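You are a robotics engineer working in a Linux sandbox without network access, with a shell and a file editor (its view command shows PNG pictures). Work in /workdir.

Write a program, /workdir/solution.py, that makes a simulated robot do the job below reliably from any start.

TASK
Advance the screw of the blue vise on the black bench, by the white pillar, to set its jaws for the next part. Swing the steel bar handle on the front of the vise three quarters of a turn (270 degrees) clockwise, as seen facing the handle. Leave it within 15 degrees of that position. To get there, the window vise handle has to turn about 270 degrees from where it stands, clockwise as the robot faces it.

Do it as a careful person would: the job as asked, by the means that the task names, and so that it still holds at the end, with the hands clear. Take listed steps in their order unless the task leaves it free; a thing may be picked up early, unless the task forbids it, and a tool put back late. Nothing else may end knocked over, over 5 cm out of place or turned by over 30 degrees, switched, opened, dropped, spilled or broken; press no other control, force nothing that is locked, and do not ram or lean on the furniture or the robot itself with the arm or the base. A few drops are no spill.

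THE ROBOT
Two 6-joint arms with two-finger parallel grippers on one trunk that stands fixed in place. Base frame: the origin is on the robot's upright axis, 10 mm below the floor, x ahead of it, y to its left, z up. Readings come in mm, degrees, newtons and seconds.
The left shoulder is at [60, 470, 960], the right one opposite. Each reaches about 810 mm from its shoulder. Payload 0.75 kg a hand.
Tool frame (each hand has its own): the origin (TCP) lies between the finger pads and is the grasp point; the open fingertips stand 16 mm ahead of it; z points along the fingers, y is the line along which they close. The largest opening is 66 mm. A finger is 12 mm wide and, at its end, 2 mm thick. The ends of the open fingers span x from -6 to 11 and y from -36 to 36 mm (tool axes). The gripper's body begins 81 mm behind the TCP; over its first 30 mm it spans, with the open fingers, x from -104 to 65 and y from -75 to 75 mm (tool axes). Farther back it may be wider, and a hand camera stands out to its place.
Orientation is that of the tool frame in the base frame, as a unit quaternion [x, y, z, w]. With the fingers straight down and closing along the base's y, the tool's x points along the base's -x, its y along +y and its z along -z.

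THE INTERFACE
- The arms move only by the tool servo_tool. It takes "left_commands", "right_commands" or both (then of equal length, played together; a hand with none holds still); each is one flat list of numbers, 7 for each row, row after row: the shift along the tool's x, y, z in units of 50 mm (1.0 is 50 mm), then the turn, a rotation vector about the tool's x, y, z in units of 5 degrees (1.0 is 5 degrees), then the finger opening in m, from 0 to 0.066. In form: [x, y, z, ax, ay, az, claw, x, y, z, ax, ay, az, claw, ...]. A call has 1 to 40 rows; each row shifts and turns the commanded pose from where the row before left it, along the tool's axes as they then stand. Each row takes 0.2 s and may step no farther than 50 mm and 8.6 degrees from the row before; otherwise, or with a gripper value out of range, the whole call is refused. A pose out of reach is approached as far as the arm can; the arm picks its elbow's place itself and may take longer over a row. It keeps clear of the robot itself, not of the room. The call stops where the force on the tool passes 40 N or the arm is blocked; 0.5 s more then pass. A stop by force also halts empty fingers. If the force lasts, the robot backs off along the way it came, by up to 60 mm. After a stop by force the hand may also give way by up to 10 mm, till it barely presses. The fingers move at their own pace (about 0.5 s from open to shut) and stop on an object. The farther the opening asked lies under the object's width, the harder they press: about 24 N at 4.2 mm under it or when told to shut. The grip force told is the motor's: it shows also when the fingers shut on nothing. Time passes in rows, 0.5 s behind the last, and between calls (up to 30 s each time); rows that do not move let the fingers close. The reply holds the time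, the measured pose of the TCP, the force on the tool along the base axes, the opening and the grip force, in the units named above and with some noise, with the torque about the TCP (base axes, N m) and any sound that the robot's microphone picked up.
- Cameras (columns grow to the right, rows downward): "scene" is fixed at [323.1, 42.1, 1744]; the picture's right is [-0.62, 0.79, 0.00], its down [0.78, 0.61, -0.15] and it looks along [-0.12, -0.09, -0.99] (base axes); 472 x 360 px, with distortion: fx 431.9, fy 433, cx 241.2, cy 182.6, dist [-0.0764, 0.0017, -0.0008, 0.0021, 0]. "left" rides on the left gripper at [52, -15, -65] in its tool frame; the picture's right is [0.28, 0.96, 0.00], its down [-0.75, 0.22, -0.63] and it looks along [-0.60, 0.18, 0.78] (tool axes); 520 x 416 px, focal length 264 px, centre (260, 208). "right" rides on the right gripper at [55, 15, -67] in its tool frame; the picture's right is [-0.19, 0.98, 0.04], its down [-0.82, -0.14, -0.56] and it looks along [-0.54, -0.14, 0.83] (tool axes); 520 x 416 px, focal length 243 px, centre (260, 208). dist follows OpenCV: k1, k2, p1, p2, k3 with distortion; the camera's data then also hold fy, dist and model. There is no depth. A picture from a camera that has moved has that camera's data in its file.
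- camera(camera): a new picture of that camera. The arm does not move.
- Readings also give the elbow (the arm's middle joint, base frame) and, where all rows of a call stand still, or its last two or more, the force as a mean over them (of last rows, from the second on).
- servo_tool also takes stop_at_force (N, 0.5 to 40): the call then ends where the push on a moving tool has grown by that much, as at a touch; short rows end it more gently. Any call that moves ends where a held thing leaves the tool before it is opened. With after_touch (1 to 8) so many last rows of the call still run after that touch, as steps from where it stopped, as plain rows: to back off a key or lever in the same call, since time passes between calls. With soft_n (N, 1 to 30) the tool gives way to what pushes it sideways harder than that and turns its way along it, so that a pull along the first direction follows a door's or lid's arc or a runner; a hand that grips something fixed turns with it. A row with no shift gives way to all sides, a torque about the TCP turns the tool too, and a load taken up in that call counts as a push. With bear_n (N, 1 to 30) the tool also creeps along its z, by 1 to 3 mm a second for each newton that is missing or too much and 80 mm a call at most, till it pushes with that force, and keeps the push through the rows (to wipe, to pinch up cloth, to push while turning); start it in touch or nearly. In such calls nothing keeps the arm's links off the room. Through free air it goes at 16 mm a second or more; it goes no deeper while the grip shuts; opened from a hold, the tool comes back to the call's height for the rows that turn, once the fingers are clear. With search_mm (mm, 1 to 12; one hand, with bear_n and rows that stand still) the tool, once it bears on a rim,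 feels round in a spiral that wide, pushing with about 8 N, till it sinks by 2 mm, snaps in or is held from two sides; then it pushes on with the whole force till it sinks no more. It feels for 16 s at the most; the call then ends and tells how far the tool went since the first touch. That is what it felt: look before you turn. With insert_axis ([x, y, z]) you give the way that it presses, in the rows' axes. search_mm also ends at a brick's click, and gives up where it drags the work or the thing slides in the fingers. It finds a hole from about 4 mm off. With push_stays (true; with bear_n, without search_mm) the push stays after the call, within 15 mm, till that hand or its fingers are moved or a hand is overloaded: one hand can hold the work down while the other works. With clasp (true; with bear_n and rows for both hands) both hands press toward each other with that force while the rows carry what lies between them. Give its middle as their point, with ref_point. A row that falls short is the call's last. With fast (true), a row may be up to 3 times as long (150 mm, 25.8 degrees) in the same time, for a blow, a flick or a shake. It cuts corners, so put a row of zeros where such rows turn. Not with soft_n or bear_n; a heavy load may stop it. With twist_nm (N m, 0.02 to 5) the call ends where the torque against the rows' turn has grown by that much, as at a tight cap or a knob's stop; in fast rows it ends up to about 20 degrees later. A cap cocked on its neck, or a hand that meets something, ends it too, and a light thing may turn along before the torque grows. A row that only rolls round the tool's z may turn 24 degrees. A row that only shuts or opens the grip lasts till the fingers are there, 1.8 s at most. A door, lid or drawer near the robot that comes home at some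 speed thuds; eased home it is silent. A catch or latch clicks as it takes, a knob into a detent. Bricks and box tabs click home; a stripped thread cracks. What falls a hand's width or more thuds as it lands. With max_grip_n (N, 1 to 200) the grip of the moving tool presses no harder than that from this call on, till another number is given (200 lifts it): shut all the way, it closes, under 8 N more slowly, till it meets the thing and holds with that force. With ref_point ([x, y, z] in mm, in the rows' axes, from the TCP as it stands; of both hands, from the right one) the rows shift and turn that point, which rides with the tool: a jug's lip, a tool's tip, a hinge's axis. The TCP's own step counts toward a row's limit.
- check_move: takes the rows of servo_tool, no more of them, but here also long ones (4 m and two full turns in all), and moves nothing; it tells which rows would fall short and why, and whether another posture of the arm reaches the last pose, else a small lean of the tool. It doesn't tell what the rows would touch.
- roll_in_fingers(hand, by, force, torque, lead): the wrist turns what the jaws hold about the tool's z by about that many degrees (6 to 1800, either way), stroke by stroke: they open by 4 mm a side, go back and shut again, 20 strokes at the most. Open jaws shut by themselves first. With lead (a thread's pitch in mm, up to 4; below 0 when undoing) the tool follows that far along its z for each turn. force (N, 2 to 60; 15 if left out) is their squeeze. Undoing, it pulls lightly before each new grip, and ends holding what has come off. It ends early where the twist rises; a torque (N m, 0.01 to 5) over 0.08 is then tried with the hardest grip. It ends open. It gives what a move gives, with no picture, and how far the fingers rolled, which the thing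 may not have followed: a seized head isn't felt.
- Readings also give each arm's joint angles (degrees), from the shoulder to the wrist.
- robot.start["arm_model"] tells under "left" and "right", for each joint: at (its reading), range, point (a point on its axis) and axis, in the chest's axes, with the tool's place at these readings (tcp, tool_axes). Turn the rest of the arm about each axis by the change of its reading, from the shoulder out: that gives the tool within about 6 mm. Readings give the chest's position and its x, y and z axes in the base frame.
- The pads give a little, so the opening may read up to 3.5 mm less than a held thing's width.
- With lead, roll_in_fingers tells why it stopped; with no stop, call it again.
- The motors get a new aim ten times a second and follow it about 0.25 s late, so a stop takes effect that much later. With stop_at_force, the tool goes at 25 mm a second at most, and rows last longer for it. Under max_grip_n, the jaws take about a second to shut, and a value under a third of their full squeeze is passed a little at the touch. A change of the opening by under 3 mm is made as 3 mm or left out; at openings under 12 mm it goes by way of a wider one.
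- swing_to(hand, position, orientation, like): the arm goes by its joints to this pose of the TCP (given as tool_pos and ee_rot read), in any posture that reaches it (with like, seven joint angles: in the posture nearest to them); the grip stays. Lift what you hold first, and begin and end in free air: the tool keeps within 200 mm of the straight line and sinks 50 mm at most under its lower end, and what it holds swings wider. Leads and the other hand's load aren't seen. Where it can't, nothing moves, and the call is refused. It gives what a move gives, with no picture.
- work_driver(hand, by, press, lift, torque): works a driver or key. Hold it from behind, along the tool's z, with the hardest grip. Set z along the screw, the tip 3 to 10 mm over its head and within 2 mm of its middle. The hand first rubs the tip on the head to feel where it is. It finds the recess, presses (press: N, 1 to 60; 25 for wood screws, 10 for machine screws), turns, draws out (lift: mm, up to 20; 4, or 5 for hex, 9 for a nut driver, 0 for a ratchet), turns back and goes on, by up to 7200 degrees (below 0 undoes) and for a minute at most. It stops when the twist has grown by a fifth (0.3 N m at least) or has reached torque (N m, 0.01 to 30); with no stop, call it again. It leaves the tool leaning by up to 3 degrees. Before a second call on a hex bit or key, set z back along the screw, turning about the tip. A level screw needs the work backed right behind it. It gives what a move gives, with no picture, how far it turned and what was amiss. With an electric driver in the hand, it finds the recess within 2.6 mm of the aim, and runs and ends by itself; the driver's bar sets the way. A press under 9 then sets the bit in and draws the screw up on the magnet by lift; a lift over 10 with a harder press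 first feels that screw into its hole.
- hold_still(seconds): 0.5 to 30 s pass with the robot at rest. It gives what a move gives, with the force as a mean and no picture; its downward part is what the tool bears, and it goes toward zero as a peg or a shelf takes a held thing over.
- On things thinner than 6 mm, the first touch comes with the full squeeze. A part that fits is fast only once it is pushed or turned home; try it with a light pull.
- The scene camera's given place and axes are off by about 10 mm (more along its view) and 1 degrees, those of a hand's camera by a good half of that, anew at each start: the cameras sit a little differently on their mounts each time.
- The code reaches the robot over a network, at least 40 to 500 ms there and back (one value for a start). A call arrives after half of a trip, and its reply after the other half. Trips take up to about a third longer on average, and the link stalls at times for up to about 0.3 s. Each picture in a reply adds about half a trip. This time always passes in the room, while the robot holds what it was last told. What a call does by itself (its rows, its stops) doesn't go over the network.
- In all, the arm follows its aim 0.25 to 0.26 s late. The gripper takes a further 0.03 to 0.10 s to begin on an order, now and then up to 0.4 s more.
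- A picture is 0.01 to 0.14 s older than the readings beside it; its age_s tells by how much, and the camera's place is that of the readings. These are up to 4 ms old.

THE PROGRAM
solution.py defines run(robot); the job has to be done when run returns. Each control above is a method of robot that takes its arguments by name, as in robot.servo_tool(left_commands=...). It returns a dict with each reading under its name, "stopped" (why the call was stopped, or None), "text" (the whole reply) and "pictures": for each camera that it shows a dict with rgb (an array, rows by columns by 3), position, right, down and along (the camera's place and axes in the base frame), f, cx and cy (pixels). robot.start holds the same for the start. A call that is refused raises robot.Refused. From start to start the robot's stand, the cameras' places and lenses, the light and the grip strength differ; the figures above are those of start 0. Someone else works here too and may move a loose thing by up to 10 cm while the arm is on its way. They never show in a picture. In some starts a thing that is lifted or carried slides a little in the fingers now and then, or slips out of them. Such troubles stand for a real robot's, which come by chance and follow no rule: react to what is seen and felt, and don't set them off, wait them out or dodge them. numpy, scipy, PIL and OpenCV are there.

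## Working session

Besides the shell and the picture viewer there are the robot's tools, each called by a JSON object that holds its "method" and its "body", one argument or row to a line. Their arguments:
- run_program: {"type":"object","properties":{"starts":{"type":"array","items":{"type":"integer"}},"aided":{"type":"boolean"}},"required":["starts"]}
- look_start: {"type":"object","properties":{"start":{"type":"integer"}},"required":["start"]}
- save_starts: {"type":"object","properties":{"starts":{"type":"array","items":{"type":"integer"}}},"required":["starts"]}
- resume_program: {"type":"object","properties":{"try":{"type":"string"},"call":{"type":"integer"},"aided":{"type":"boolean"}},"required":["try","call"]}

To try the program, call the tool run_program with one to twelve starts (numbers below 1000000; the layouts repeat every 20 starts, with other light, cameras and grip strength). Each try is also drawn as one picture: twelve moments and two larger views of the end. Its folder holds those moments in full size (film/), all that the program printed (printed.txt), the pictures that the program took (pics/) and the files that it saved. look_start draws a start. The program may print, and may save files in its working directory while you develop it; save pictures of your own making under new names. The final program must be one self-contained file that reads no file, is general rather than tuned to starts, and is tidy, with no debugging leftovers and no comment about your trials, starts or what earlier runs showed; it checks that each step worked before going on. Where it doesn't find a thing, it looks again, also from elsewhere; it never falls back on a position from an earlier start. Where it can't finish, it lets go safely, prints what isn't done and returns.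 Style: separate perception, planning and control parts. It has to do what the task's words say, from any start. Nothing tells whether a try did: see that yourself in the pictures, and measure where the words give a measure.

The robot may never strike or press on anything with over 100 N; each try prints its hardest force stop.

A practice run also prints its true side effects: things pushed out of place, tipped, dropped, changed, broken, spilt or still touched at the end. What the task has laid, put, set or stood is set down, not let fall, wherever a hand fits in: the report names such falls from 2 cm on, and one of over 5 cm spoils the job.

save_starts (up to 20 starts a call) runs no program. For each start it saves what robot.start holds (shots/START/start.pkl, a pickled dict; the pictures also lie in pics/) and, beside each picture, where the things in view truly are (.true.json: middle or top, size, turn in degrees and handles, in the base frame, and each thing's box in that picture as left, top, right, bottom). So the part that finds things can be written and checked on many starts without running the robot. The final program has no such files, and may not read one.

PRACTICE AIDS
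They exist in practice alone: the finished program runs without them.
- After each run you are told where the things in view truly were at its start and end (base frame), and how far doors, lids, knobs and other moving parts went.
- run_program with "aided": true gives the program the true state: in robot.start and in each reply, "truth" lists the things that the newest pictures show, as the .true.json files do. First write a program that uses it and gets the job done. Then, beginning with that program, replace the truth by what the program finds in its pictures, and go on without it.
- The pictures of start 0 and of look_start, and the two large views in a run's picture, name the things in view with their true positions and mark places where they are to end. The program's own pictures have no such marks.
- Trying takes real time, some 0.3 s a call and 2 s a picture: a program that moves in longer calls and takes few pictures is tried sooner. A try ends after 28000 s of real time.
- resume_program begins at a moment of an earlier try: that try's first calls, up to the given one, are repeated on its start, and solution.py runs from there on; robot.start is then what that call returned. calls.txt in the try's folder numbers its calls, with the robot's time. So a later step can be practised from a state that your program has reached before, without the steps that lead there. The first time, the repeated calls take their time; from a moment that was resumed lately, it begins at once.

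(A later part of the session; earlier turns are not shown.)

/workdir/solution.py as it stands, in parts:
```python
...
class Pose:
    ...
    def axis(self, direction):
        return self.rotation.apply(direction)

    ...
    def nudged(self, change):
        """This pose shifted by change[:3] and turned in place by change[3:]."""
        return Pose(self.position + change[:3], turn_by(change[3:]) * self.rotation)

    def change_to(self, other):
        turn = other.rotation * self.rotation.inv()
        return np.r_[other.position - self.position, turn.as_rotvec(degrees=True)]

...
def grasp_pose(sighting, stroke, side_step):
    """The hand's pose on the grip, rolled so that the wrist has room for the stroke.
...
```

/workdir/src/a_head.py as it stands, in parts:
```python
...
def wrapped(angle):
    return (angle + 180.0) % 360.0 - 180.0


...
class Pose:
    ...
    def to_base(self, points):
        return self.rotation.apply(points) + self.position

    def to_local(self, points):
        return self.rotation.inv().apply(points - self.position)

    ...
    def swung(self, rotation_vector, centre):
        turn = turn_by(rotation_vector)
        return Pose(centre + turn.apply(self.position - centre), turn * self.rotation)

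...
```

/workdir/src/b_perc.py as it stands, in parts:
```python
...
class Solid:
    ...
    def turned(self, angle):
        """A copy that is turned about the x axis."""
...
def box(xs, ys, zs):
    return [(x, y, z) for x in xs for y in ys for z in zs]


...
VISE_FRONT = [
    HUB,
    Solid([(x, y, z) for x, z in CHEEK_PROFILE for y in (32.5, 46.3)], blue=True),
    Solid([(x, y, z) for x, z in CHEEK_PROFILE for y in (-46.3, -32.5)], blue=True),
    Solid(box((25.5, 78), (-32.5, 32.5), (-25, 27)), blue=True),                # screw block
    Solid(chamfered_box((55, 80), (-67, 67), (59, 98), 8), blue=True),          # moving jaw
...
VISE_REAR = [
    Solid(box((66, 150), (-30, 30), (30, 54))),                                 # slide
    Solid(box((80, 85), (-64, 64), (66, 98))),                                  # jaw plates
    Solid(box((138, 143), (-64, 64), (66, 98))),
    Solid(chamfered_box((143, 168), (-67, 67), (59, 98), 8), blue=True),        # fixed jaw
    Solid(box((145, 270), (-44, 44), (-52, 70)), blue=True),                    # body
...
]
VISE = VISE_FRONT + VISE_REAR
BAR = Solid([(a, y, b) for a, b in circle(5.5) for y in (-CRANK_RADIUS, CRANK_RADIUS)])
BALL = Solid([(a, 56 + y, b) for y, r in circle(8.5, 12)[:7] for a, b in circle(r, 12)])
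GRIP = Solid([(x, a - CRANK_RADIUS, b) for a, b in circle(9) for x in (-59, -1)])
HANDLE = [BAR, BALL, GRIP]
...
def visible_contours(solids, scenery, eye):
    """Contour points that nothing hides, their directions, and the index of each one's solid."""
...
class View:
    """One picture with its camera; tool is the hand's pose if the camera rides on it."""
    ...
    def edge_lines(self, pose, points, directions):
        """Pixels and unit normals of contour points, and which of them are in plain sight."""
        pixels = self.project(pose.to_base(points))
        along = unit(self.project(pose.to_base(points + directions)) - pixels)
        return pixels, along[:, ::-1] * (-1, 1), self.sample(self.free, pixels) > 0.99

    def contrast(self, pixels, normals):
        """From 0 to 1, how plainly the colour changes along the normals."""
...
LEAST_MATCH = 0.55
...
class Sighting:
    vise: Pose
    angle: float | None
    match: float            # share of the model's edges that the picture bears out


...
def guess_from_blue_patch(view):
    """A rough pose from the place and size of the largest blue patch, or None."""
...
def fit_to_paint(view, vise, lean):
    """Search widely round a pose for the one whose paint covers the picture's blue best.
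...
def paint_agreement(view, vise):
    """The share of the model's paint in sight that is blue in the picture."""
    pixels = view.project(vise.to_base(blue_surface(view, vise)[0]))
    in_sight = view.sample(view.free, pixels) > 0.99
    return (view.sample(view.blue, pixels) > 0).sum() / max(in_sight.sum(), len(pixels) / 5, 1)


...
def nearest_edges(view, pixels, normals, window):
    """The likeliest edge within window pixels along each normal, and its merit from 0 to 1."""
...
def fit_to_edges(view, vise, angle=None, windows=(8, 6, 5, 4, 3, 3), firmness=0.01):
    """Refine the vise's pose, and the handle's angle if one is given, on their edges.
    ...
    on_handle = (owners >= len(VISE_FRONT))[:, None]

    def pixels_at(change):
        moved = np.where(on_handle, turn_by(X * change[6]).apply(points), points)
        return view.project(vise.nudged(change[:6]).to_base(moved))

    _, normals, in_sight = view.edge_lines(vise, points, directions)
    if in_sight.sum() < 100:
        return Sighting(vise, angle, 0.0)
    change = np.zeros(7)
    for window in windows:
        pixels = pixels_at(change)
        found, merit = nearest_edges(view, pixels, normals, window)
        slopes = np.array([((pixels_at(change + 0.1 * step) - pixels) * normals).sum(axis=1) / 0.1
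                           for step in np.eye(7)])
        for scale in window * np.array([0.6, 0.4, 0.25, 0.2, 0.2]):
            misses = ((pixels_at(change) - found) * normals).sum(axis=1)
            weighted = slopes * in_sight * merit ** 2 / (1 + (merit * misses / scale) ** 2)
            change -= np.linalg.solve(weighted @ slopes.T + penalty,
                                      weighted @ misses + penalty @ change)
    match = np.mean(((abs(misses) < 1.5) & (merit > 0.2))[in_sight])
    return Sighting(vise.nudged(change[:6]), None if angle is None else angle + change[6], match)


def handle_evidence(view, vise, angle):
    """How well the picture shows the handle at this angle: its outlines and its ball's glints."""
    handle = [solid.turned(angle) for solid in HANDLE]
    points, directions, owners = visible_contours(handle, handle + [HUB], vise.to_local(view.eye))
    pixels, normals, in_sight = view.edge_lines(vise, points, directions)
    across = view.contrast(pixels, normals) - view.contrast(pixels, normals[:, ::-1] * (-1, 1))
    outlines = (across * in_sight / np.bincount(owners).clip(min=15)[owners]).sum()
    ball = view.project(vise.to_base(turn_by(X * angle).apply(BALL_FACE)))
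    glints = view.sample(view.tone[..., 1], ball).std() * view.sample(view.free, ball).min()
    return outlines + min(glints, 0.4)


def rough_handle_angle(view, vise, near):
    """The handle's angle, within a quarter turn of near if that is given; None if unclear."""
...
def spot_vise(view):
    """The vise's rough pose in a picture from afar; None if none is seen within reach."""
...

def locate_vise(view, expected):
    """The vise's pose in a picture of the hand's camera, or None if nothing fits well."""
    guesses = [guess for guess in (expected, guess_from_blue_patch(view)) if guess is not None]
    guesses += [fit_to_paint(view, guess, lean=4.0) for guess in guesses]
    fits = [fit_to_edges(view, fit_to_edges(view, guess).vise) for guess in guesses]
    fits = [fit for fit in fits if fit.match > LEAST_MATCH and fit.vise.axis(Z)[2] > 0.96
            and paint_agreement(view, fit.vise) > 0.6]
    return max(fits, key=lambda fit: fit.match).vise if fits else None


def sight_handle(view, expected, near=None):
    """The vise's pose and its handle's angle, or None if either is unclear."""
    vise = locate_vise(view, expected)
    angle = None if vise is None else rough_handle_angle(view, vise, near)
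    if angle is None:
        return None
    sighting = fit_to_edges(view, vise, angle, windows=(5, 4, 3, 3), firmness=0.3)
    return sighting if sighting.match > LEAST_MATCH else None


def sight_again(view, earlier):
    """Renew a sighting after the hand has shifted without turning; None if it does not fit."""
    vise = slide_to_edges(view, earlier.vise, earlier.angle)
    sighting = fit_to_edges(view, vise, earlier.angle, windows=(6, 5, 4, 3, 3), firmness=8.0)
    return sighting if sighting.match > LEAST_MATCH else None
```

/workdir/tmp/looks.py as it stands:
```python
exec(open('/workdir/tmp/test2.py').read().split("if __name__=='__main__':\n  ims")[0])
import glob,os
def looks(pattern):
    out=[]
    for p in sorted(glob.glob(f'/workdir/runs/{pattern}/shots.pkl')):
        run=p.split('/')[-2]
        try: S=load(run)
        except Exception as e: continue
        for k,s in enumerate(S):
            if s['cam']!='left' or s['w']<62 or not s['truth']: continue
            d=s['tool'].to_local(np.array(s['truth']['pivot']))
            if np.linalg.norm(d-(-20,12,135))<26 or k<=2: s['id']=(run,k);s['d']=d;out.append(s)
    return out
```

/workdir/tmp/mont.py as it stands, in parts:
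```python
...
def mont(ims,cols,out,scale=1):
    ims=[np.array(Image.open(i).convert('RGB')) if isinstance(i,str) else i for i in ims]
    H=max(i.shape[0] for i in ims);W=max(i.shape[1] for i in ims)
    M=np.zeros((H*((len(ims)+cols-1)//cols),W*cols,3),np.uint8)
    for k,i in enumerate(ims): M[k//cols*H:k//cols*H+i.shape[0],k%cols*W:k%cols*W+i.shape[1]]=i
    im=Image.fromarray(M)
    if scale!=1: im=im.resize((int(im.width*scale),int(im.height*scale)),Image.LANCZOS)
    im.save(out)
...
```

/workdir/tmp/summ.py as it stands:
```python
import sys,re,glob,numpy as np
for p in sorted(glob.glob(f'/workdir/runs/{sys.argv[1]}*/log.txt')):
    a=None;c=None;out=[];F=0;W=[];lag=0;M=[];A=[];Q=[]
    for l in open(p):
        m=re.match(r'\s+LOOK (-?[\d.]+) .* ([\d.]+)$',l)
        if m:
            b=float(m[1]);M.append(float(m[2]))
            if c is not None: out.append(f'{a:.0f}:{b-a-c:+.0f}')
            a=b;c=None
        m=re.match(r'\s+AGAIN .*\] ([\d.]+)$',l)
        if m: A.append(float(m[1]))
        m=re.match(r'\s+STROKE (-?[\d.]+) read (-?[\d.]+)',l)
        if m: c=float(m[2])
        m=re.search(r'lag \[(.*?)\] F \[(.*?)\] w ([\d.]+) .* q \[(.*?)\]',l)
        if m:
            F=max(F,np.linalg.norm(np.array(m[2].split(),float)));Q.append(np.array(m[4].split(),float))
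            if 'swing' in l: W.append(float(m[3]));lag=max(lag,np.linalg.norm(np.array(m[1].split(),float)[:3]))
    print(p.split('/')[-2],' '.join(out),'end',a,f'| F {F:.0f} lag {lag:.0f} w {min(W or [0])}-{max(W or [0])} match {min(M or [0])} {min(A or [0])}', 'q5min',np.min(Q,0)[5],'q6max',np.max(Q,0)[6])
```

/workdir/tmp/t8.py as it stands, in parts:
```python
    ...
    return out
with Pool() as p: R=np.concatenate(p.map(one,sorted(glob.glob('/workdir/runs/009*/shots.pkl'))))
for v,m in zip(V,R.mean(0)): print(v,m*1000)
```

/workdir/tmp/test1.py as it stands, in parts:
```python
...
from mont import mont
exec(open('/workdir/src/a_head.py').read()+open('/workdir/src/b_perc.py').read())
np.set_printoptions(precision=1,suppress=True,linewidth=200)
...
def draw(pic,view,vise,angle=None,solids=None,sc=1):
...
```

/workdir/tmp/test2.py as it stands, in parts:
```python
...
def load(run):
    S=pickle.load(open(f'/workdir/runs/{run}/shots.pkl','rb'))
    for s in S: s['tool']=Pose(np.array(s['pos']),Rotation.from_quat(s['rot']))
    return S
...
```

```bash
cd /workdir && python3 tmp/summ.py 010; grep "LOOK\|AGAIN\|STROKE\|set_opening/take\|SIDE" runs/010_start107/log.txt | cut -c1-130; grep "LOOK\|AGAIN\|STROKE\|swing\|SIDE" runs/010_start109/log.txt | cut -c1-130; cat > tmp/t5.py <<'EOF'
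exec(open('/workdir/tmp/looks.py').read())
mk=lambda f: Sighting(Pose(f[0],Rotation.from_quat(f[1])),f[2],f[3])
ims=[]
for run,k in (('010_start116',1),('009_start108',1),('009_start105',3)):
  S=load(run);sp=spot_vise(View(S[0]['pic'])) if k==1 else mk(S[k-1]['fit']).vise;print(run,sp and sp.position)
  view=View(S[k]['pic'],S[k]['tool'])
  guesses = [guess for guess in (sp, guess_from_blue_patch(view)) if guess is not None]
  guesses += [fit_to_paint(view, guess, lean=4.0) for guess in guesses]
  for g in (guesses*2)[:4]:
    f=fit_to_edges(view, fit_to_edges(view, g).vise)
    A=np.arange(-180,180,2.);sc=np.array([handle_evidence(view,f.vise,x) for x in A]);b=A[sc.argmax()]
    print(f.vise.position,f.vise.rotation.as_rotvec(degrees=True),round(f.match,2),round(paint_agreement(view,f.vise),2),b,sc.max().round(2),sc[abs(wrapped(A-b))>20].max().round(2))
    ims.append(draw(S[k]['pic'],view,f.vise,b))
S=load('010_start107')
for k in (12,13,14,16):
    f=S[k].get('fit')
    ims.append(draw(S[k]['pic'],View(S[k]['pic'],S[k]['tool']),mk(f).vise,f[2]) if f else (255*(S[k]['pic']['rgb']/255.)**.5).astype(np.uint8))
mont(ims,4,'/workdir/tmp/b.png',.95)
EOF
python3 tmp/t5.py
```

```text
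010_start104 1:+1 53:+1 99:+3 138:-0 177:-2 219:+0 end 268.9 | F 20 lag 10 w 14.1-15.2 match 0.76 0.63 q5min 28.0 q6max 125.0
010_start107 0:+9 64:-2 108:-8 146:-1 171:+4 221:-7 262:-2 end 268.2 | F 33 lag 8 w 15.4-17.9 match 0.61 0.56 q5min 42.0 q6max 143.0
010_start109 1:+1 49:-11 82:-6 114:-4 154:-1 188:-3 227:-7 263:-2 end 269.2 | F 30 lag 14 w 13.0-15.0 match 0.74 0.66 q5min 33.0 q6max 125.0
010_start113 -1:-4 48:-12 88:-0 134:-2 178:+1 223:-6 262:-2 end 266.9 | F 29 lag 6 w 14.4-17.1 match 0.66 0.63 q5min 37.0 q6max 142.0
010_start114 2:-9 45:-6 82:+3 129:+5 176:+2 218:+7 276:+2 end 270.5 | F 27 lag 10 w 13.9-17.2 match 0.75 0.69 q5min 47.0 q6max 133.0
010_start115 2:-1 59:+4 112:+1 162:-1 213:+3 242:+3 end 272.9 | F 21 lag 8 w 13.5-15.5 match 0.72 0.71 q5min 49.0 q6max 134.0
010_start116 0:+3 52:-8 94:-1 135:-1 178:+1 221:+5 276:-5 end 267.1 | F 29 lag 12 w 13.0-14.6 match 0.69 0.62 q5min 29.0 q6max 127.0
010_start117 2:-5 49:-4 100:+6 146:+8 187:+7 231:+7 276:-2 end 269.7 | F 28 lag 9 w 13.2-17.8 match 0.73 0.66 q5min 47.0 q6max 131.0
010_start118 0:+1 52:-1 103:+1 157:+2 192:+5 232:+2 end 271.6 | F 29 lag 7 w 15.8-17.1 match 0.73 0.73 q5min 47.0 q6max 139.0
010_start119 -0:-3 45:-6 83:+4 133:-3 176:+1 219:-0 end 268.5 | F 35 lag 6 w 17.2-17.6 match 0.71 0.67 q5min 29.0 q6max 125.0
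010_start203 1:-5 47:-3 101:+2 143:+5 186:+5 229:+2 end 274.9 | F 32 lag 7 w 12.8-13.6 match 0.75 0.72 q5min 36.0 q6max 127.0
010_start211 0:+1 50:-3 101:-2 140:-0 180:+12 235:-0 end 270.7 | F 24 lag 9 w 16.8-17.8 match 0.67 0.6 q5min 38.0 q6max 124.0
   LOOK -0.5 true None [403.3 168.6 970.4] [-1.9 -1.7  7.7] 0.79
   LOOK 1.7 true None [401.6 166.1 969.1] [-1.8 -6.   5.6] 0.73
   LOOK 0.3 true None [395.7 168.8 970.7] [-3.3 -1.9  4.4] 0.7
   AGAIN [ 6.5  0.5 -5.2 -0.6  0.3  0.6] 0.66
  28.3 set_opening/take_grip 2 lag [ 3.3  2.8 -1.4  0.4  0.1  0.4] F [-1.9  3.6  0.9] w 17.8 22.9 q [ 66  11   0 112 -70  49 125] 
   SIDE 0.0
   STROKE 54.0 read 54.5 False drift [ 5.9 -2.7 -1.6  1.7 -4.   1.3]
   LOOK 63.5 true None [399.3 168.1 968.1] [-2.   0.1  6.9] 0.77
   AGAIN [-1.7  2.9 -1.5 -0.3  0.4 -0.1] 0.69
  48.6 set_opening/take_grip 2 lag [ 1.1 -0.2  0.3 -0.2  0.1  0. ] F [-8.3 12.2  4.3] w 17.0 23.5 q [ 65  13   0 119 -74  46 133] 
   SIDE -1.3
   STROKE 51.7 read 46.2 False drift [ 5.9 -2.7 -1.6  1.7 -4.   1.3]
   LOOK 107.5 true None [401. 170. 967.] [-2.2 -3.1  5. ] 0.73
   AGAIN [0.2 1.4 1.5 0.1 0.4 0.4] 0.74
  69.6 set_opening/take_grip 2 lag [ 0.7 -1.1  0.  -0.1  0.2  0.3] F [-6.4  5.   3.8] w 17.6 22.9 q [ 63   9   0 128 -86  45 143] 
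   SIDE 0.1
   STROKE 54.3 read 51.1 False drift [ 5.9 -2.7 -1.6  1.7 -4.   1.3]
   LOOK 151.1 true None [403.  168.4 967.5] [-2.  -3.5  6.3] 0.61
   AGAIN [ 6.2  2.1  4.3  0.1  0.4 -0.4] 0.68
  95.9 set_opening/take_grip 2 lag [ 3.  -2.2  2.7 -0.4 -0.5 -0.4] F [-15.8   3.9   1.4] w 24.5 23.0 q [ 60   1   0 132 -84  42 13
   SIDE 4.6
   LOOK 146.4 true None [400.8 168.6 968.7] [-2.1 -0.5  5.9] 0.7
   AGAIN [-1.3  1.7  1.5  0.4 -0.3 -0.3] 0.8
 112.7 set_opening/take_grip 2 lag [ 0.2 -4.1  3.  -0.3 -0.4 -0.6] F [-3.3  6.6  0. ] w 17.3 23.1 q [ 61   0   0 133 -80  43 134] 
   SIDE 4.6
   STROKE 24.8 read 24.9 False drift [ 5.9 -2.7 -1.6  1.7 -4.   1.3]
   LOOK 170.7 true None [404.6 169.3 966.9] [-2.5 -2.2  5.8] 0.66
   AGAIN [-0.1 -1.3  1.7 -0.1 -0.1 -0. ] 0.56
 130.9 set_opening/take_grip 2 lag [ 0.8 -1.7 -0.3  0.1  0.1 -0.1] F [-5.6  9.7  0.3] w 15.2 23.1 q [ 60  -2   0 133 -80  43 132] 
   SIDE 4.8
   STROKE 49.8 read 46.7 False drift [ 5.9 -2.7 -1.6  1.7 -4.   1.3]
   LOOK 220.9 true None [401.9 169.7 969.8] [-3.  -2.1  4. ] 0.76
   AGAIN [ 2.1 -1.9  1.4  0.5  0.5  0.5] 0.6
 151.1 set_opening/take_grip 2 lag [ 0.1 -1.3  0.5 -0.4 -0.2 -0. ] F [-5.   9.9  0.7] w 17.9 23.2 q [ 60  -7   0 127 -69  45 118] 
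   SIDE 4.9
   STROKE 49.4 read 47.9 True drift [ 5.9 -2.7 -1.6  1.7 -4.   1.3]
   LOOK 261.6 true None [403.4 169.  967.5] [-2.1 -0.8  6. ] 0.73
   AGAIN [-0.2 -1.1  0.9  0.   0.6  0.2] 0.69
 170.9 set_opening/take_grip 2 lag [ 0.5 -0.7  0.2  0.2  0.  -0.1] F [-5.3 11.6  0.2] w 17.8 22.5 q [ 63  -3   0 117 -61  51 111] 
   SIDE 1.0
   STROKE 8.7 read 8.8 True drift [ 5.9 -2.7 -1.6  1.7 -4.   1.3]
   LOOK 268.2 true None [402.6 170.5 968.6] [-2.6 -1.   3.9] 0.69
   LOOK -3.7 true None [451.2  57.1 958.3] [-1.8  2.3 -4. ] 0.78
   LOOK 3.5 true None [453.7  65.9 952.1] [-2.4  3.9 -3.9] 0.77
   LOOK 0.7 true None [447.3  62.1 962.7] [-1.3  7.8 -2.3] 0.77
   AGAIN [-2.7  0.9  2.2 -0.6 -0.2  0.3] 0.74
   SIDE 0.0
  30.6 swing_grip/swing_grip 14 lag [-1.8 -2.7  4.8 -1.2  0.1  0.5] F [-11.   18.7   6.1] w 14.8 27.4 q [ 68  46   0  64 -59  83  
   STROKE 54.0 read 47.6 False drift [  6.4   3.8 -10.6  -1.3  -3.9  -1.5]
   LOOK 49.1 true None [450.5  61.4 962.1] [-2.   1.5 -3.9] 0.82
   AGAIN [ 2.7  4.1 -0.7  0.3 -0.7  1.2] 0.78
   SIDE -0.1
  50.5 swing_grip/swing_grip 14 lag [-8.8 -9.9  5.  -1.2 -0.2 -0.5] F [-18.2  16.6   9. ] w 13.2 27.1 q [ 68  42   0  80 -68  76  
   STROKE 55.4 read 43.8 False drift [  6.4   3.8 -10.6  -1.3  -3.9  -1.5]
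   LOOK 81.9 true None [452.3  61.9 960. ] [-1.3  0.  -2.9] 0.81
   AGAIN [2.  5.3 1.5 0.1 0.8 0.8] 0.87
   SIDE 6.5
  71.9 swing_grip/swing_grip 12 lag [-7.7 -8.4 -2.2 -1.   0.5 -0.9] F [-14.6  15.2   3.9] w 13.8 26.6 q [ 65  34   0  90 -68  68  
   STROKE 47.2 read 38.2 False drift [  6.4   3.8 -10.6  -1.3  -3.9  -1.5]
   LOOK 113.9 true None [453.   63.1 959. ] [-1.2 -0.6 -3.9] 0.8
   AGAIN [ 2.8  4.3  3.4 -0.3  0.7  0.6] 0.78
   SIDE 10.6
  92.8 swing_grip/swing_grip 14 lag [-6.4 -2.2 -7.8 -0.8  1.3  0. ] F [-17.4  17.9   0.5] w 13.0 27.2 q [ 64  29   0  95 -70  70  
   STROKE 52.3 read 44.3 False drift [  6.4   3.8 -10.6  -1.3  -3.9  -1.5]
   LOOK 153.8 true None [453.8  63.3 959.5] [-1.5  0.1 -4.4] 0.78
   AGAIN [ 1.2  2.2  4.4 -0.1  0.2  0.9] 0.77
   SIDE 12.0
 112.7 swing_grip/swing_grip 10 lag [-3.3  1.  -3.3 -1.3  0.7  0.4] F [-15.2  20.8   2.2] w 14.2 26.8 q [ 62  21   0  98 -66  62  
   STROKE 39.0 read 35.6 False drift [  6.4   3.8 -10.6  -1.3  -3.9  -1.5]
   LOOK 188.5 true None [450.7  62.7 961.8] [-1.7  7.1 -3.1] 0.74
   AGAIN [ 3.3 -0.7  3.4 -0.1 -0.4  0.5] 0.66
   SIDE 12.0
 131.4 swing_grip/swing_grip 11 lag [-5.3 -1.3 -0.6 -1.   0.6  0.2] F [-20.   22.8   0.6] w 15.0 27.0 q [ 62  22   0  86 -55  69  
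   STROKE 41.1 read 41.5 False drift [  6.4   3.8 -10.6  -1.3  -3.9  -1.5]
   LOOK 226.8 true None [455.6  60.5 960.6] [-1.7  0.3 -3.2] 0.79
   AGAIN [-0.8  2.   4.   0.4  0.1  0.4] 0.7
   SIDE 11.2
 150.4 swing_grip/swing_grip 11 lag [ 1.   1.   2.7  0.  -0.3  0. ] F [-11.7  22.4   1.2] w 14.5 27.1 q [ 66  28   0  78 -63  76  
   STROKE 43.9 read 43.4 True drift [  6.4   3.8 -10.6  -1.3  -3.9  -1.5]
   LOOK 263.4 true None [455.3  62.2 960. ] [-0.8  0.3 -2.1] 0.8
   AGAIN [ 0.3  0.3  1.6 -0.2  0.5 -0. ] 0.73
   SIDE 7.3
 167.9 swing_grip/swing_grip 2 lag [-0.2 -0.3  0.1  0.2 -0.  -0.2] F [-10.4  17.2   0.2] w 14.0 27.2 q [ 62  17   0  91 -56  51  9
   STROKE 7.3 read 7.7 True drift [  6.4   3.8 -10.6  -1.3  -3.9  -1.5]
   LOOK 269.2 true None [454.8  63.9 960.2] [-1.8  1.3 -5.3] 0.8
010_start116 [453.4  93.7 926.1]
[463.9  92.1 919.2] [8.5 0.9 5.3] 0.6 0.3 142.0 0.51 0.45
[513.2  69.3 929.4] [ 2.  -3.8  6.7] 0.67 0.74 4.0 0.69 0.62
[467.5  69.  965. ] [-0.4  9.1 -1.7] 0.78 0.81 -4.0 0.56 0.29
[467.4  69.  965.1] [-0.7  9.1 -2.1] 0.81 0.8 -4.0 0.57 0.28
009_start108 [400.5 153.4 953.2]
[408.5 154.4 941.6] [ 2.6 -6.2  5.7] 0.41 0.3 136.0 0.49 0.32
[442.3 132.4 959.6] [-0.5 -6.4  3.2] 0.59 0.67 -180.0 0.66 0.61
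[419.3 117.3 985.1] [-1.6  1.1  1.4] 0.77 0.9 -8.0 0.64 0.63
[419.3 117.2 984.8] [-1.6  0.8  1.4] 0.77 0.91 18.0 0.67 0.64
009_start105 [375.8 185.2 963. ]
[380.6 188.3 955.6] [-0.7  0.2  5.1] 0.78 0.82 2.0 0.49 0.48
[381.7 187.4 955.1] [0.1 1.5 7.6] 0.78 0.89 -2.0 0.72 0.48
[381.7 187.4 955.1] [0.1 1.5 7.6] 0.78 0.9 -2.0 0.73 0.47
[380.6 187.3 958.5] [-0.2  3.7  7.4] 0.7 0.89 2.0 0.64 0.43
```

View /workdir/tmp/b.png

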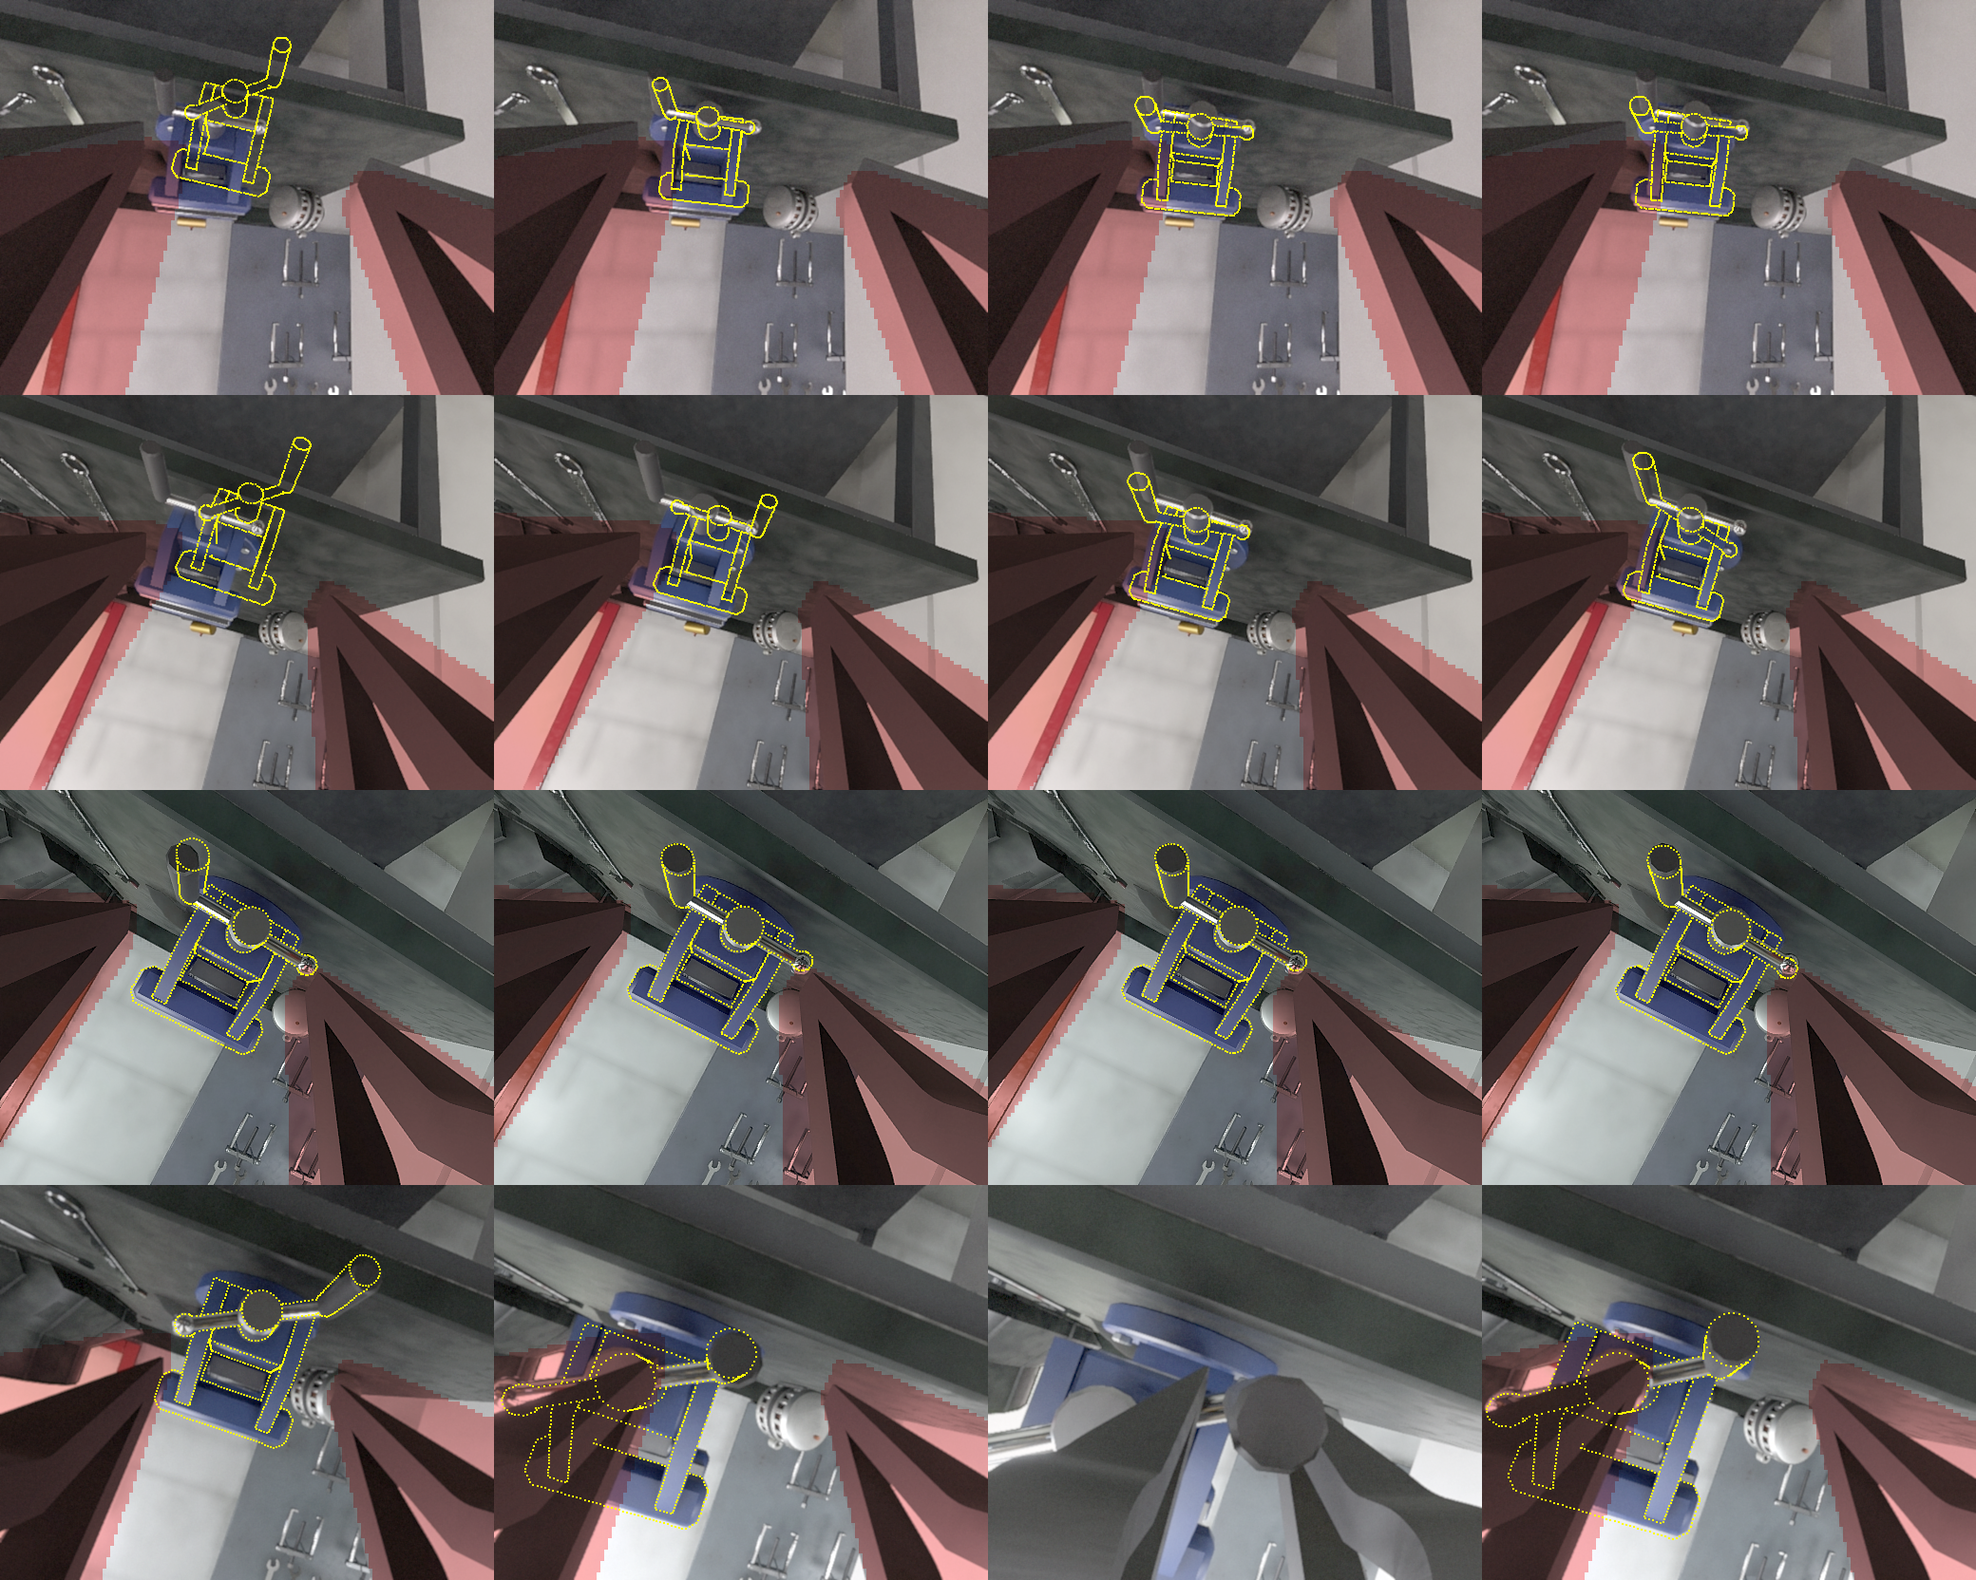

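```bash
cd /workdir && cat > tmp/t10.py <<'EOF'
exec(open('/workdir/tmp/looks.py').read())
from multiprocessing import Pool
mk=lambda f: Sighting(Pose(f[0],Rotation.from_quat(f[1])),f[2],f[3])
def scores(v,e):
    h=[q.turned(e.angle) for q in HANDLE]
    pts,d,own=visible_contours(VISE_FRONT+h,h+VISE,e.vise.to_local(v.eye));px,n,ins=v.edge_lines(e.vise,pts,d)
    c=v.contrast(px,n);al=v.contrast(px,n[:,::-1]*(-1,1))
    found,merit=nearest_edges(v,px,n,3);m=((found-px)*n).sum(1)
    side=(v.contrast(px+3*n,n)+v.contrast(px-3*n,n))/2
    return [e.match,c[ins].mean(),(c-al)[ins].mean(),(merit*np.exp(-m**2/2))[ins].mean(),(c-side)[ins].mean()]
def one(p):
    run=p.split('/')[-2];S=load(run);out=[]
    for k,s in enumerate(S):
        if s.get('kind')=='look' and s['fit']:
            v=View(s['pic'],s['tool']);o=mk(s['fit']);C=[o]
            for t in [(0,0),(6,0),(-6,0),(0,5),(0,-5),(5,4),(5,-4),(-5,4),(-5,-4)]:
                g=o.vise.swung(np.r_[0,t],o.vise.to_base([35,0,35]))
                e=fit_to_edges(v,g,o.angle,windows=(6,5,4,3),firmness=.3)
                C.append(fit_to_edges(v,e.vise,e.angle,windows=(4,3,3),firmness=.1))
            out.append((k,np.array([np.r_[e.vise.position,e.vise.rotation.as_rotvec(degrees=True),e.angle,scores(v,e)] for e in C])))
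    return run,out
t0=time.time()
with Pool() as p: R=p.map(one,sorted(glob.glob('/workdir/runs/009*/shots.pkl')+glob.glob('/workdir/runs/010*/shots.pkl')))
pickle.dump(R,open('/workdir/tmp/R.pkl','wb'));print(time.time()-t0)
EOF
OMP_NUM_THREADS=1 python3 tmp/t10.py
cat > tmp/t11.py <<'EOF'
import pickle,numpy as np
np.set_printoptions(precision=2,suppress=True,linewidth=200)
R=pickle.load(open('/workdir/tmp/R.pkl','rb'))
for name,pick in [('orig',lambda C:0),('refit',lambda C:1)]+[(f'S{j} n{n}',lambda C,j=j,n=n:1+C[1:n+1,7+j].argmax()) for j in range(5) for n in (5,9)]:
    D=[];A=[]
    for run,out in R:
        E=np.array([C[pick(C)] for k,C in out])
        A+=list((E[:3,6]+180)%360-180)
        U=E[2:,3:6];D+=list(U-np.median(U,0))
    D=np.array(D);A=np.array(A).reshape(-1,3)
    print(name,'rms',D.std(0),'n>3',(abs(D)>3).sum(0),'max',abs(D).max(0),'angle',A.mean(0),A.std(0),abs(A).max(0))
EOF
python3 tmp/t11.py
```

```text
39.9425413608551
orig rms [0.39 1.5  1.  ] n>3 [0 7 1] max [1.77 7.47 3.25] angle [-0.92  0.85  0.69] [1.68 1.52 0.93] [5.34 4.61 2.7 ]
refit rms [0.4  1.47 1.04] n>3 [0 7 2] max [1.71 7.38 3.21] angle [-0.44  0.74  0.44] [1.75 1.28 0.41] [5.06 4.73 1.77]
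S0 n5 rms [0.36 1.2  1.05] n>3 [0 3 3] max [1.57 7.23 3.82] angle [0.11 0.53 0.45] [1.6  0.83 0.46] [4.71 2.49 1.55]
S0 n9 rms [0.36 1.15 1.07] n>3 [0 4 4] max [1.6  5.8  3.83] angle [0.17 0.44 0.51] [1.46 0.85 0.47] [4.71 2.49 1.42]
S1 n5 rms [0.3  0.96 0.99] n>3 [0 1 2] max [1.32 3.29 3.62] angle [0.22 0.33 0.3 ] [1.62 0.53 0.45] [5.06 1.71 1.09]
S1 n9 rms [0.25 0.89 0.87] n>3 [0 1 1] max [1.   3.74 3.62] angle [0.41 0.4  0.26] [1.43 0.6  0.43] [5.06 1.96 0.86]
S2 n5 rms [0.31 0.99 1.  ] n>3 [0 1 2] max [1.59 3.06 3.62] angle [0.16 0.57 0.27] [1.62 0.81 0.53] [5.06 2.49 1.38]
S2 n9 rms [0.27 1.04 0.87] n>3 [0 1 2] max [1.63 3.64 3.36] angle [0.33 0.54 0.25] [1.44 0.82 0.52] [5.06 2.37 1.38]
S3 n5 rms [0.43 1.33 1.14] n>3 [0 6 3] max [1.92 6.96 3.69] angle [-0.18  0.32  0.5 ] [1.74 0.42 0.33] [3.85 1.71 0.99]
S3 n9 rms [0.43 1.45 1.13] n>3 [0 8 3] max [1.92 6.96 3.87] angle [0.01 0.27 0.51] [1.58 0.48 0.28] [4.59 2.16 0.85]
S4 n5 rms [0.42 1.21 1.11] n>3 [0 4 1] max [1.61 7.13 3.02] angle [0.17 0.46 0.44] [1.77 0.7  0.4 ] [5.06 2.98 1.11]
S4 n9 rms [0.42 1.31 1.06] n>3 [0 7 2] max [1.6  7.13 3.19] angle [0.44 0.44 0.41] [1.43 0.78 0.37] [5.06 2.95 1.11]
```

```bash
cd /workdir && cp solution.py tmp/solution_010.py && cat > tmp/sub.py <<'EOF'
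def sub(p,pairs):
    s=open(p).read()
    for a,b in pairs:
        assert s.count(a)==1,(a,s.count(a))
        s=s.replace(a,b)
    open(p,'w').write(s)
def between(p,a,b):
    s=open(p).read();return s[s.index(a):s.index(b) if b else None]
EOF
python3 - <<'EOF'
exec(open('/workdir/tmp/sub.py').read())
p='src/b_perc.py'
sub(p,[
('''    match: float            # share of the model's edges that the picture bears out
''','''    match: float = 0.0      # share of the model's edges that the picture bears out
    contrast: float = 0.0   # mean across those edges; tells the best of several close fits
'''),
("return Sighting(vise, angle, 0.0)","return Sighting(vise, angle)"),
('''    match = np.mean(((abs(misses) < 1.5) & (merit > 0.2))[in_sight])
    return Sighting(vise.nudged(change[:6]), None if angle is None else angle + change[6], match)
''','''    return Sighting(vise.nudged(change[:6]), None if angle is None else angle + change[6],
                    match=((abs(misses) < 1.5) & (merit > 0.2))[in_sight].mean(),
                    contrast=view.contrast(pixels_at(change), normals)[in_sight].mean())


def fit_with_restarts(view, vise, angle=None):
    """The best edge fit from this pose and from tilted ones, as a tilt shows only weakly."""
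    fits = []
    for tilt in box((0.0,), (-6.0, 0.0, 6.0), (-4.0, 0.0, 4.0)):
        tilted = vise.swung(tilt, vise.to_base(FACE_MIDDLE))
        fit = fit_to_edges(view, tilted, angle, windows=(6, 5, 4, 3), firmness=0.3)
        fits.append(fit_to_edges(view, fit.vise, fit.angle, windows=(4, 3, 3), firmness=0.1))
    return max(fits, key=lambda fit: fit.contrast)
'''),
("VISE = VISE_FRONT + VISE_REAR\n","VISE = VISE_FRONT + VISE_REAR\nFACE_MIDDLE = (35.0, 0.0, 35.0)\n\n"),
(between(p,"def locate_vise","def sight_again"),'''def locate_vise(view, expected):
    """The vise's pose in a picture of the hand's camera, or None if nothing fits well."""
    guesses = [guess for guess in (expected, guess_from_blue_patch(view)) if guess is not None]
    guesses += [fit_to_paint(view, guess, lean=4.0) for guess in guesses]
    fits = [fit_with_restarts(view, fit_to_edges(view, guess).vise) for guess in guesses]
    fits = [fit for fit in fits if fit.match > LEAST_MATCH and fit.vise.axis(Z)[2] > 0.96
            and paint_agreement(view, fit.vise) > 0.6]
    return max(fits, key=lambda fit: fit.contrast).vise if fits else None


def sight_handle(view, expected, near=None):
    """The vise's pose and its handle's angle, or None if either is unclear."""
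    vise = locate_vise(view, expected)
    angle = None if vise is None else rough_handle_angle(view, vise, near)
    if angle is None:
        return None
    sighting = fit_with_restarts(view, vise, angle)
    return sighting if sighting.match > LEAST_MATCH else None


'''),
])
EOF
cat > tmp/t9.py <<'EOF'
exec(open('/workdir/tmp/looks.py').read())
from multiprocessing import Pool
mk=lambda f: Sighting(Pose(f[0],Rotation.from_quat(f[1])),f[2],f[3])
G=lambda a,b: grasp_pose(a,1,0).change_to(grasp_pose(b,1,0))[:3].round().astype(int)
def one(p):
    run=p.split('/')[-2];S=load(run);out=[run];vise=spot_vise(View(S[0]['pic']));keep={}
    for k,s in enumerate(S):
        if s.get('kind')=='look':
            t0=time.time();e=sight_handle(View(s['pic'],s['tool']),vise);dt=time.time()-t0
            if e is None: out.append('NONE');continue
            vise=e.vise;si=e;out.append(f"| {(e.angle+20)%360-20:.1f} p{e.vise.rotation.as_rotvec(degrees=True)[1]:.0f}")
            keep[k]=(e.vise.position,e.vise.rotation.as_quat(),e.angle,e.match)
        if s.get('kind')=='again':
            e=sight_again(View(s['pic'],s['tool']),si)
            out.append('none' if e is None else f"{G(si,e)}")
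    return out+[round(dt,1)],keep
with Pool() as p:
    R=p.map(one,sorted(sum([glob.glob(f'/workdir/runs/{a}*/shots.pkl') for a in sys.argv[1:]],[])))
for r,_ in R: print(*r)
pickle.dump({r[0]:k for r,k in R},open('/workdir/tmp/fits.pkl','wb'))
EOF
OMP_NUM_THREADS=1 timeout 570 python3 tmp/t9.py 009 010
```

```text
009_start100 | 0.1 p-5 | 0.4 p-5 | 0.5 p-1 [-2 -1 -2] | 49.5 p-1 [-3 -4 -4] | 106.5 p-2 [-6 -3 -4] | 161.9 p-3 [-4 -3 -7] | 214.9 p-3 [-2 -1 -5] | 244.9 p-3 [ 0  4 -5] | 266.1 p-3 2.5
009_start101 | 0.1 p-2 | 0.4 p-1 | 0.7 p3 [ 0 -1  1] | 51.7 p1 [0 0 4] | 101.9 p-1 [-1  0  4] | 139.2 p0 [ 0 -2  3] | 175.9 p1 [ 2 -3  2] | 221.6 p2 [ 0 -1  2] | 271.4 p1 2.7
009_start102 | 0.7 p-3 | 0.6 p0 | 0.1 p-2 [0 1 0] | 51.1 p-2 [-4 -1  3] | 99.3 p-1 [-3 -3 -1] | 139.4 p-2 [-6 -4  0] | 179.8 p-1 [-4 -2 -3] | 222.2 p-0 [-2  1 -3] | 265.4 p-1 2.4
009_start103 | 1.1 p3 | 0.3 p2 | -0.3 p3 [ 2 -1  2] | 47.5 p3 [2 2 6] | 84.7 p6 [12  9  7] | 132.3 p3 [10  6 12] | 176.5 p3 [13  3 10] | 218.7 p3 [ 8 -2  7] | 273.3 p4 2.3
009_start105 | 1.0 p2 | 0.1 p1 | 0.1 p3 [-2 -3  5] | 51.4 p3 [2 1 8] | 108.9 p3 [7 1 9] | 166.3 p4 [6 0 7] | 218.3 p4 [ 3 -3  4] | 273.3 p4 2.3
009_start106 | 0.8 p-2 | -0.1 p-4 | 0.4 p-1 [-1  0 -3] | 51.0 p-0 [-4  1  0] | 108.2 p-1 [0 0 3] | 163.4 p0 [ 4 -2  3] | 218.3 p-0 [ 1 -3  2] | 271.3 p-1 2.7
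009_start108 | -10.1 p-6 | -0.0 p-3 | 1.4 p-5 [ 1  2 -6] | 50.5 p-1 [-2  4 -7] | 96.0 p-3 [-10   3  -8] | 135.4 p-3 [-7  3 -8] | 176.2 p-2 [-11   3  -6] | 221.0 p-1 [-5  5 -2] | 270.2 p-3 2.5
009_start110 | 0.2 p-1 | -0.0 p-1 | 0.8 p1 [1 1 1] | 52.7 p-1 [-3  0  3] | 104.0 p-0 [-2 -2  1] | 153.6 p0 [-2 -1  1] | 189.8 p-1 [-3 -1  1] | 231.3 p-1 [-2  0  1] | 275.3 p1 2.5
009_start111 | 0.7 p-3 | 0.2 p-1 | 0.7 p-2 [-2 -3  0] | 51.3 p-2 [-4 -5  0] | 112.2 p-3 [ -2 -10   0] | 167.1 p-1 [-2 -1 -8] | 217.6 p-2 [-1 -2 -5] | 278.3 p-3 [-3  4 -2] | 266.2 p-3 2.4
009_start112 | 0.4 p-3 | 0.0 p-2 | 0.4 p1 [-3 -1 -3] | 52.9 p-1 [-2 -2  4] | 113.3 p-1 [ 2 -4  8] | 166.1 p1 [ 3 -3  5] | 219.7 p1 [ 1 -4  1] | 271.8 p-0 2.3
009_start4 | 0.8 p1 | 0.8 p4 | 0.3 p1 [2 2 2] | 47.7 p1 [1 2 4] | 84.7 p2 [4 3 1] | 126.6 p1 [3 2 2] | 171.9 p2 [0 0 2] | 221.5 p1 [-2 -1  4] | 274.1 p1 2.4
009_start7 NONE | 0.8 p-2 | 0.0 p-5 | 0.5 p0 [-2  2 -3] | 60.7 p-1 [-3  4 -1] | 106.2 p-1 [-3  4  1] | 154.8 p0 [3 2 6] | 192.4 p0 [0 0 3] | 230.2 p1 [1 0 2] | 267.9 p1 2.2
010_start104 | 0.7 p1 | -0.4 p2 | 0.4 p3 [1 1 3] | 51.6 p1 [2 5 4] | 98.6 p2 [2 2 4] | 137.7 p2 [3 4 1] | 176.5 p2 [2 2 3] | 219.0 p2 [-1  0  4] | 268.8 p1 2.3
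010_start107 | 1.1 p-4 | 0.1 p-5 | 0.6 p1 [ 0  0 -4] | 63.5 p0 [-2  3 -1] | 107.3 p-2 [1 2 2] | 153.2 p2 [-1  2  0] | 147.1 p0 [0 1 0] | 173.7 p-0 [-1 -1  2] | 220.9 p-2 [ 2 -2  1] | 261.7 p-1 [ 0 -1  0] | 269.4 p-1 2.6
010_start109 | -1.8 p-3 | -0.4 p1 | 0.5 p2 [1 2 2] | 48.6 p0 [2 6 1] | 81.8 p1 [2 6 1] | 114.0 p1 [3 5 2] | 154.1 p3 [1 4 3] | 187.3 p1 [-2 -1  7] | 226.8 p0 [-1  2  4] | 263.4 p1 [0 0 2] | 270.8 p1 2.4
010_start113 | -1.8 p-0 | 0.2 p-4 | 0.7 p-4 [-3  1 -7] | 47.2 p-1 [-4  6 -6] | 88.4 p-3 [-5  5 -5] | 133.9 p-2 [-5  5  0] | 178.5 p-2 [-3  2  0] | 222.7 p-1 [-2  2  2] | 262.5 p-1 [1 2 0] | 266.5 p-2 2.5
010_start114 | 0.6 p1 | 0.3 p2 | 0.0 p2 [1 2 2] | 44.8 p1 [2 3 3] | 81.9 p3 [4 3 3] | 129.2 p2 [5 4 4] | 175.3 p3 [ 2 -1  6] | 219.3 p2 [1 0 2] | 276.0 p3 [-1 -2  5] | 270.3 p2 2.4
010_start115 | 0.6 p2 | 0.4 p3 | 0.8 p4 [ 1 -1  6] | 56.7 p3 [6 1 8] | 112.1 p3 [6 2 9] | 162.6 p1 [5 1 5] | 214.8 p2 [ 3 -3  2] | 242.4 p4 [ 0 -3  3] | 273.0 p3 2.5
010_start116 | -12.7 p8 | 0.6 p-1 | 0.1 p-1 | 0.7 p2 [-1  1  1] | 51.9 p1 [0 0 1] | 93.3 p-1 [-3  1  1] | 135.4 p-1 [-3 -1  3] | 177.7 p-0 [ 1 -1  0] | 221.7 p1 [-1  0 -1] | 277.0 p-0 [ 0  1 -1] | 267.7 p-0 2.4
010_start117 | 0.8 p-0 | -0.1 p-1 | -0.0 p1 [0 0 1] | 45.6 p1 [0 2 3] | 100.4 p1 [1 1 4] | 145.1 p2 [4 1 2] | 186.6 p1 [3 0 3] | 231.0 p1 [-1 -2  2] | 276.0 p1 [-2  0  2] | 269.2 p1 2.5
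010_start118 | 1.3 p-1 | 1.6 p1 | 1.8 p2 [1 3 2] | 49.5 p1 [0 3 2] | 103.2 p1 [-1  3  4] | 158.7 p-1 [3 1 4] | 193.4 p2 [2 1 4] | 233.4 p0 [ 1 -1  3] | 271.5 p1 2.4
010_start119 | 0.1 p-4 | 0.5 p-3 | 0.5 p-2 [ 6  3 -2] | 44.9 p-2 [-1  4 -1] | 85.0 p-1 [-4  3 -1] | 132.8 p-2 [0 0 0] | 177.9 p-1 [-4  1  1] | 220.1 p-0 [-2  1  0] | 268.4 p-1 2.4
010_start203 | 0.3 p2 | 0.2 p2 | -0.0 p2 [ 1 -3  3] | 45.4 p2 [2 1 6] | 100.7 p3 [6 6 9] | 143.6 p4 [ 7  5 11] | 185.7 p2 [ 8  0 10] | 229.2 p4 [ 4 -2  7] | 275.1 p4 2.4
010_start211 | 0.6 p-4 | 2.8 p-1 | -0.6 p-4 [ 1 -1 -3] | 50.5 p-1 [-3 -6 -3] | 101.4 p-0 [ -4 -11   3] | 139.9 p-2 [ -8 -10  -2] | 182.4 p-3 [-2 -5 -5] | 235.2 p-3 [ 2  0 -8] | 271.5 p-3 2.4
```

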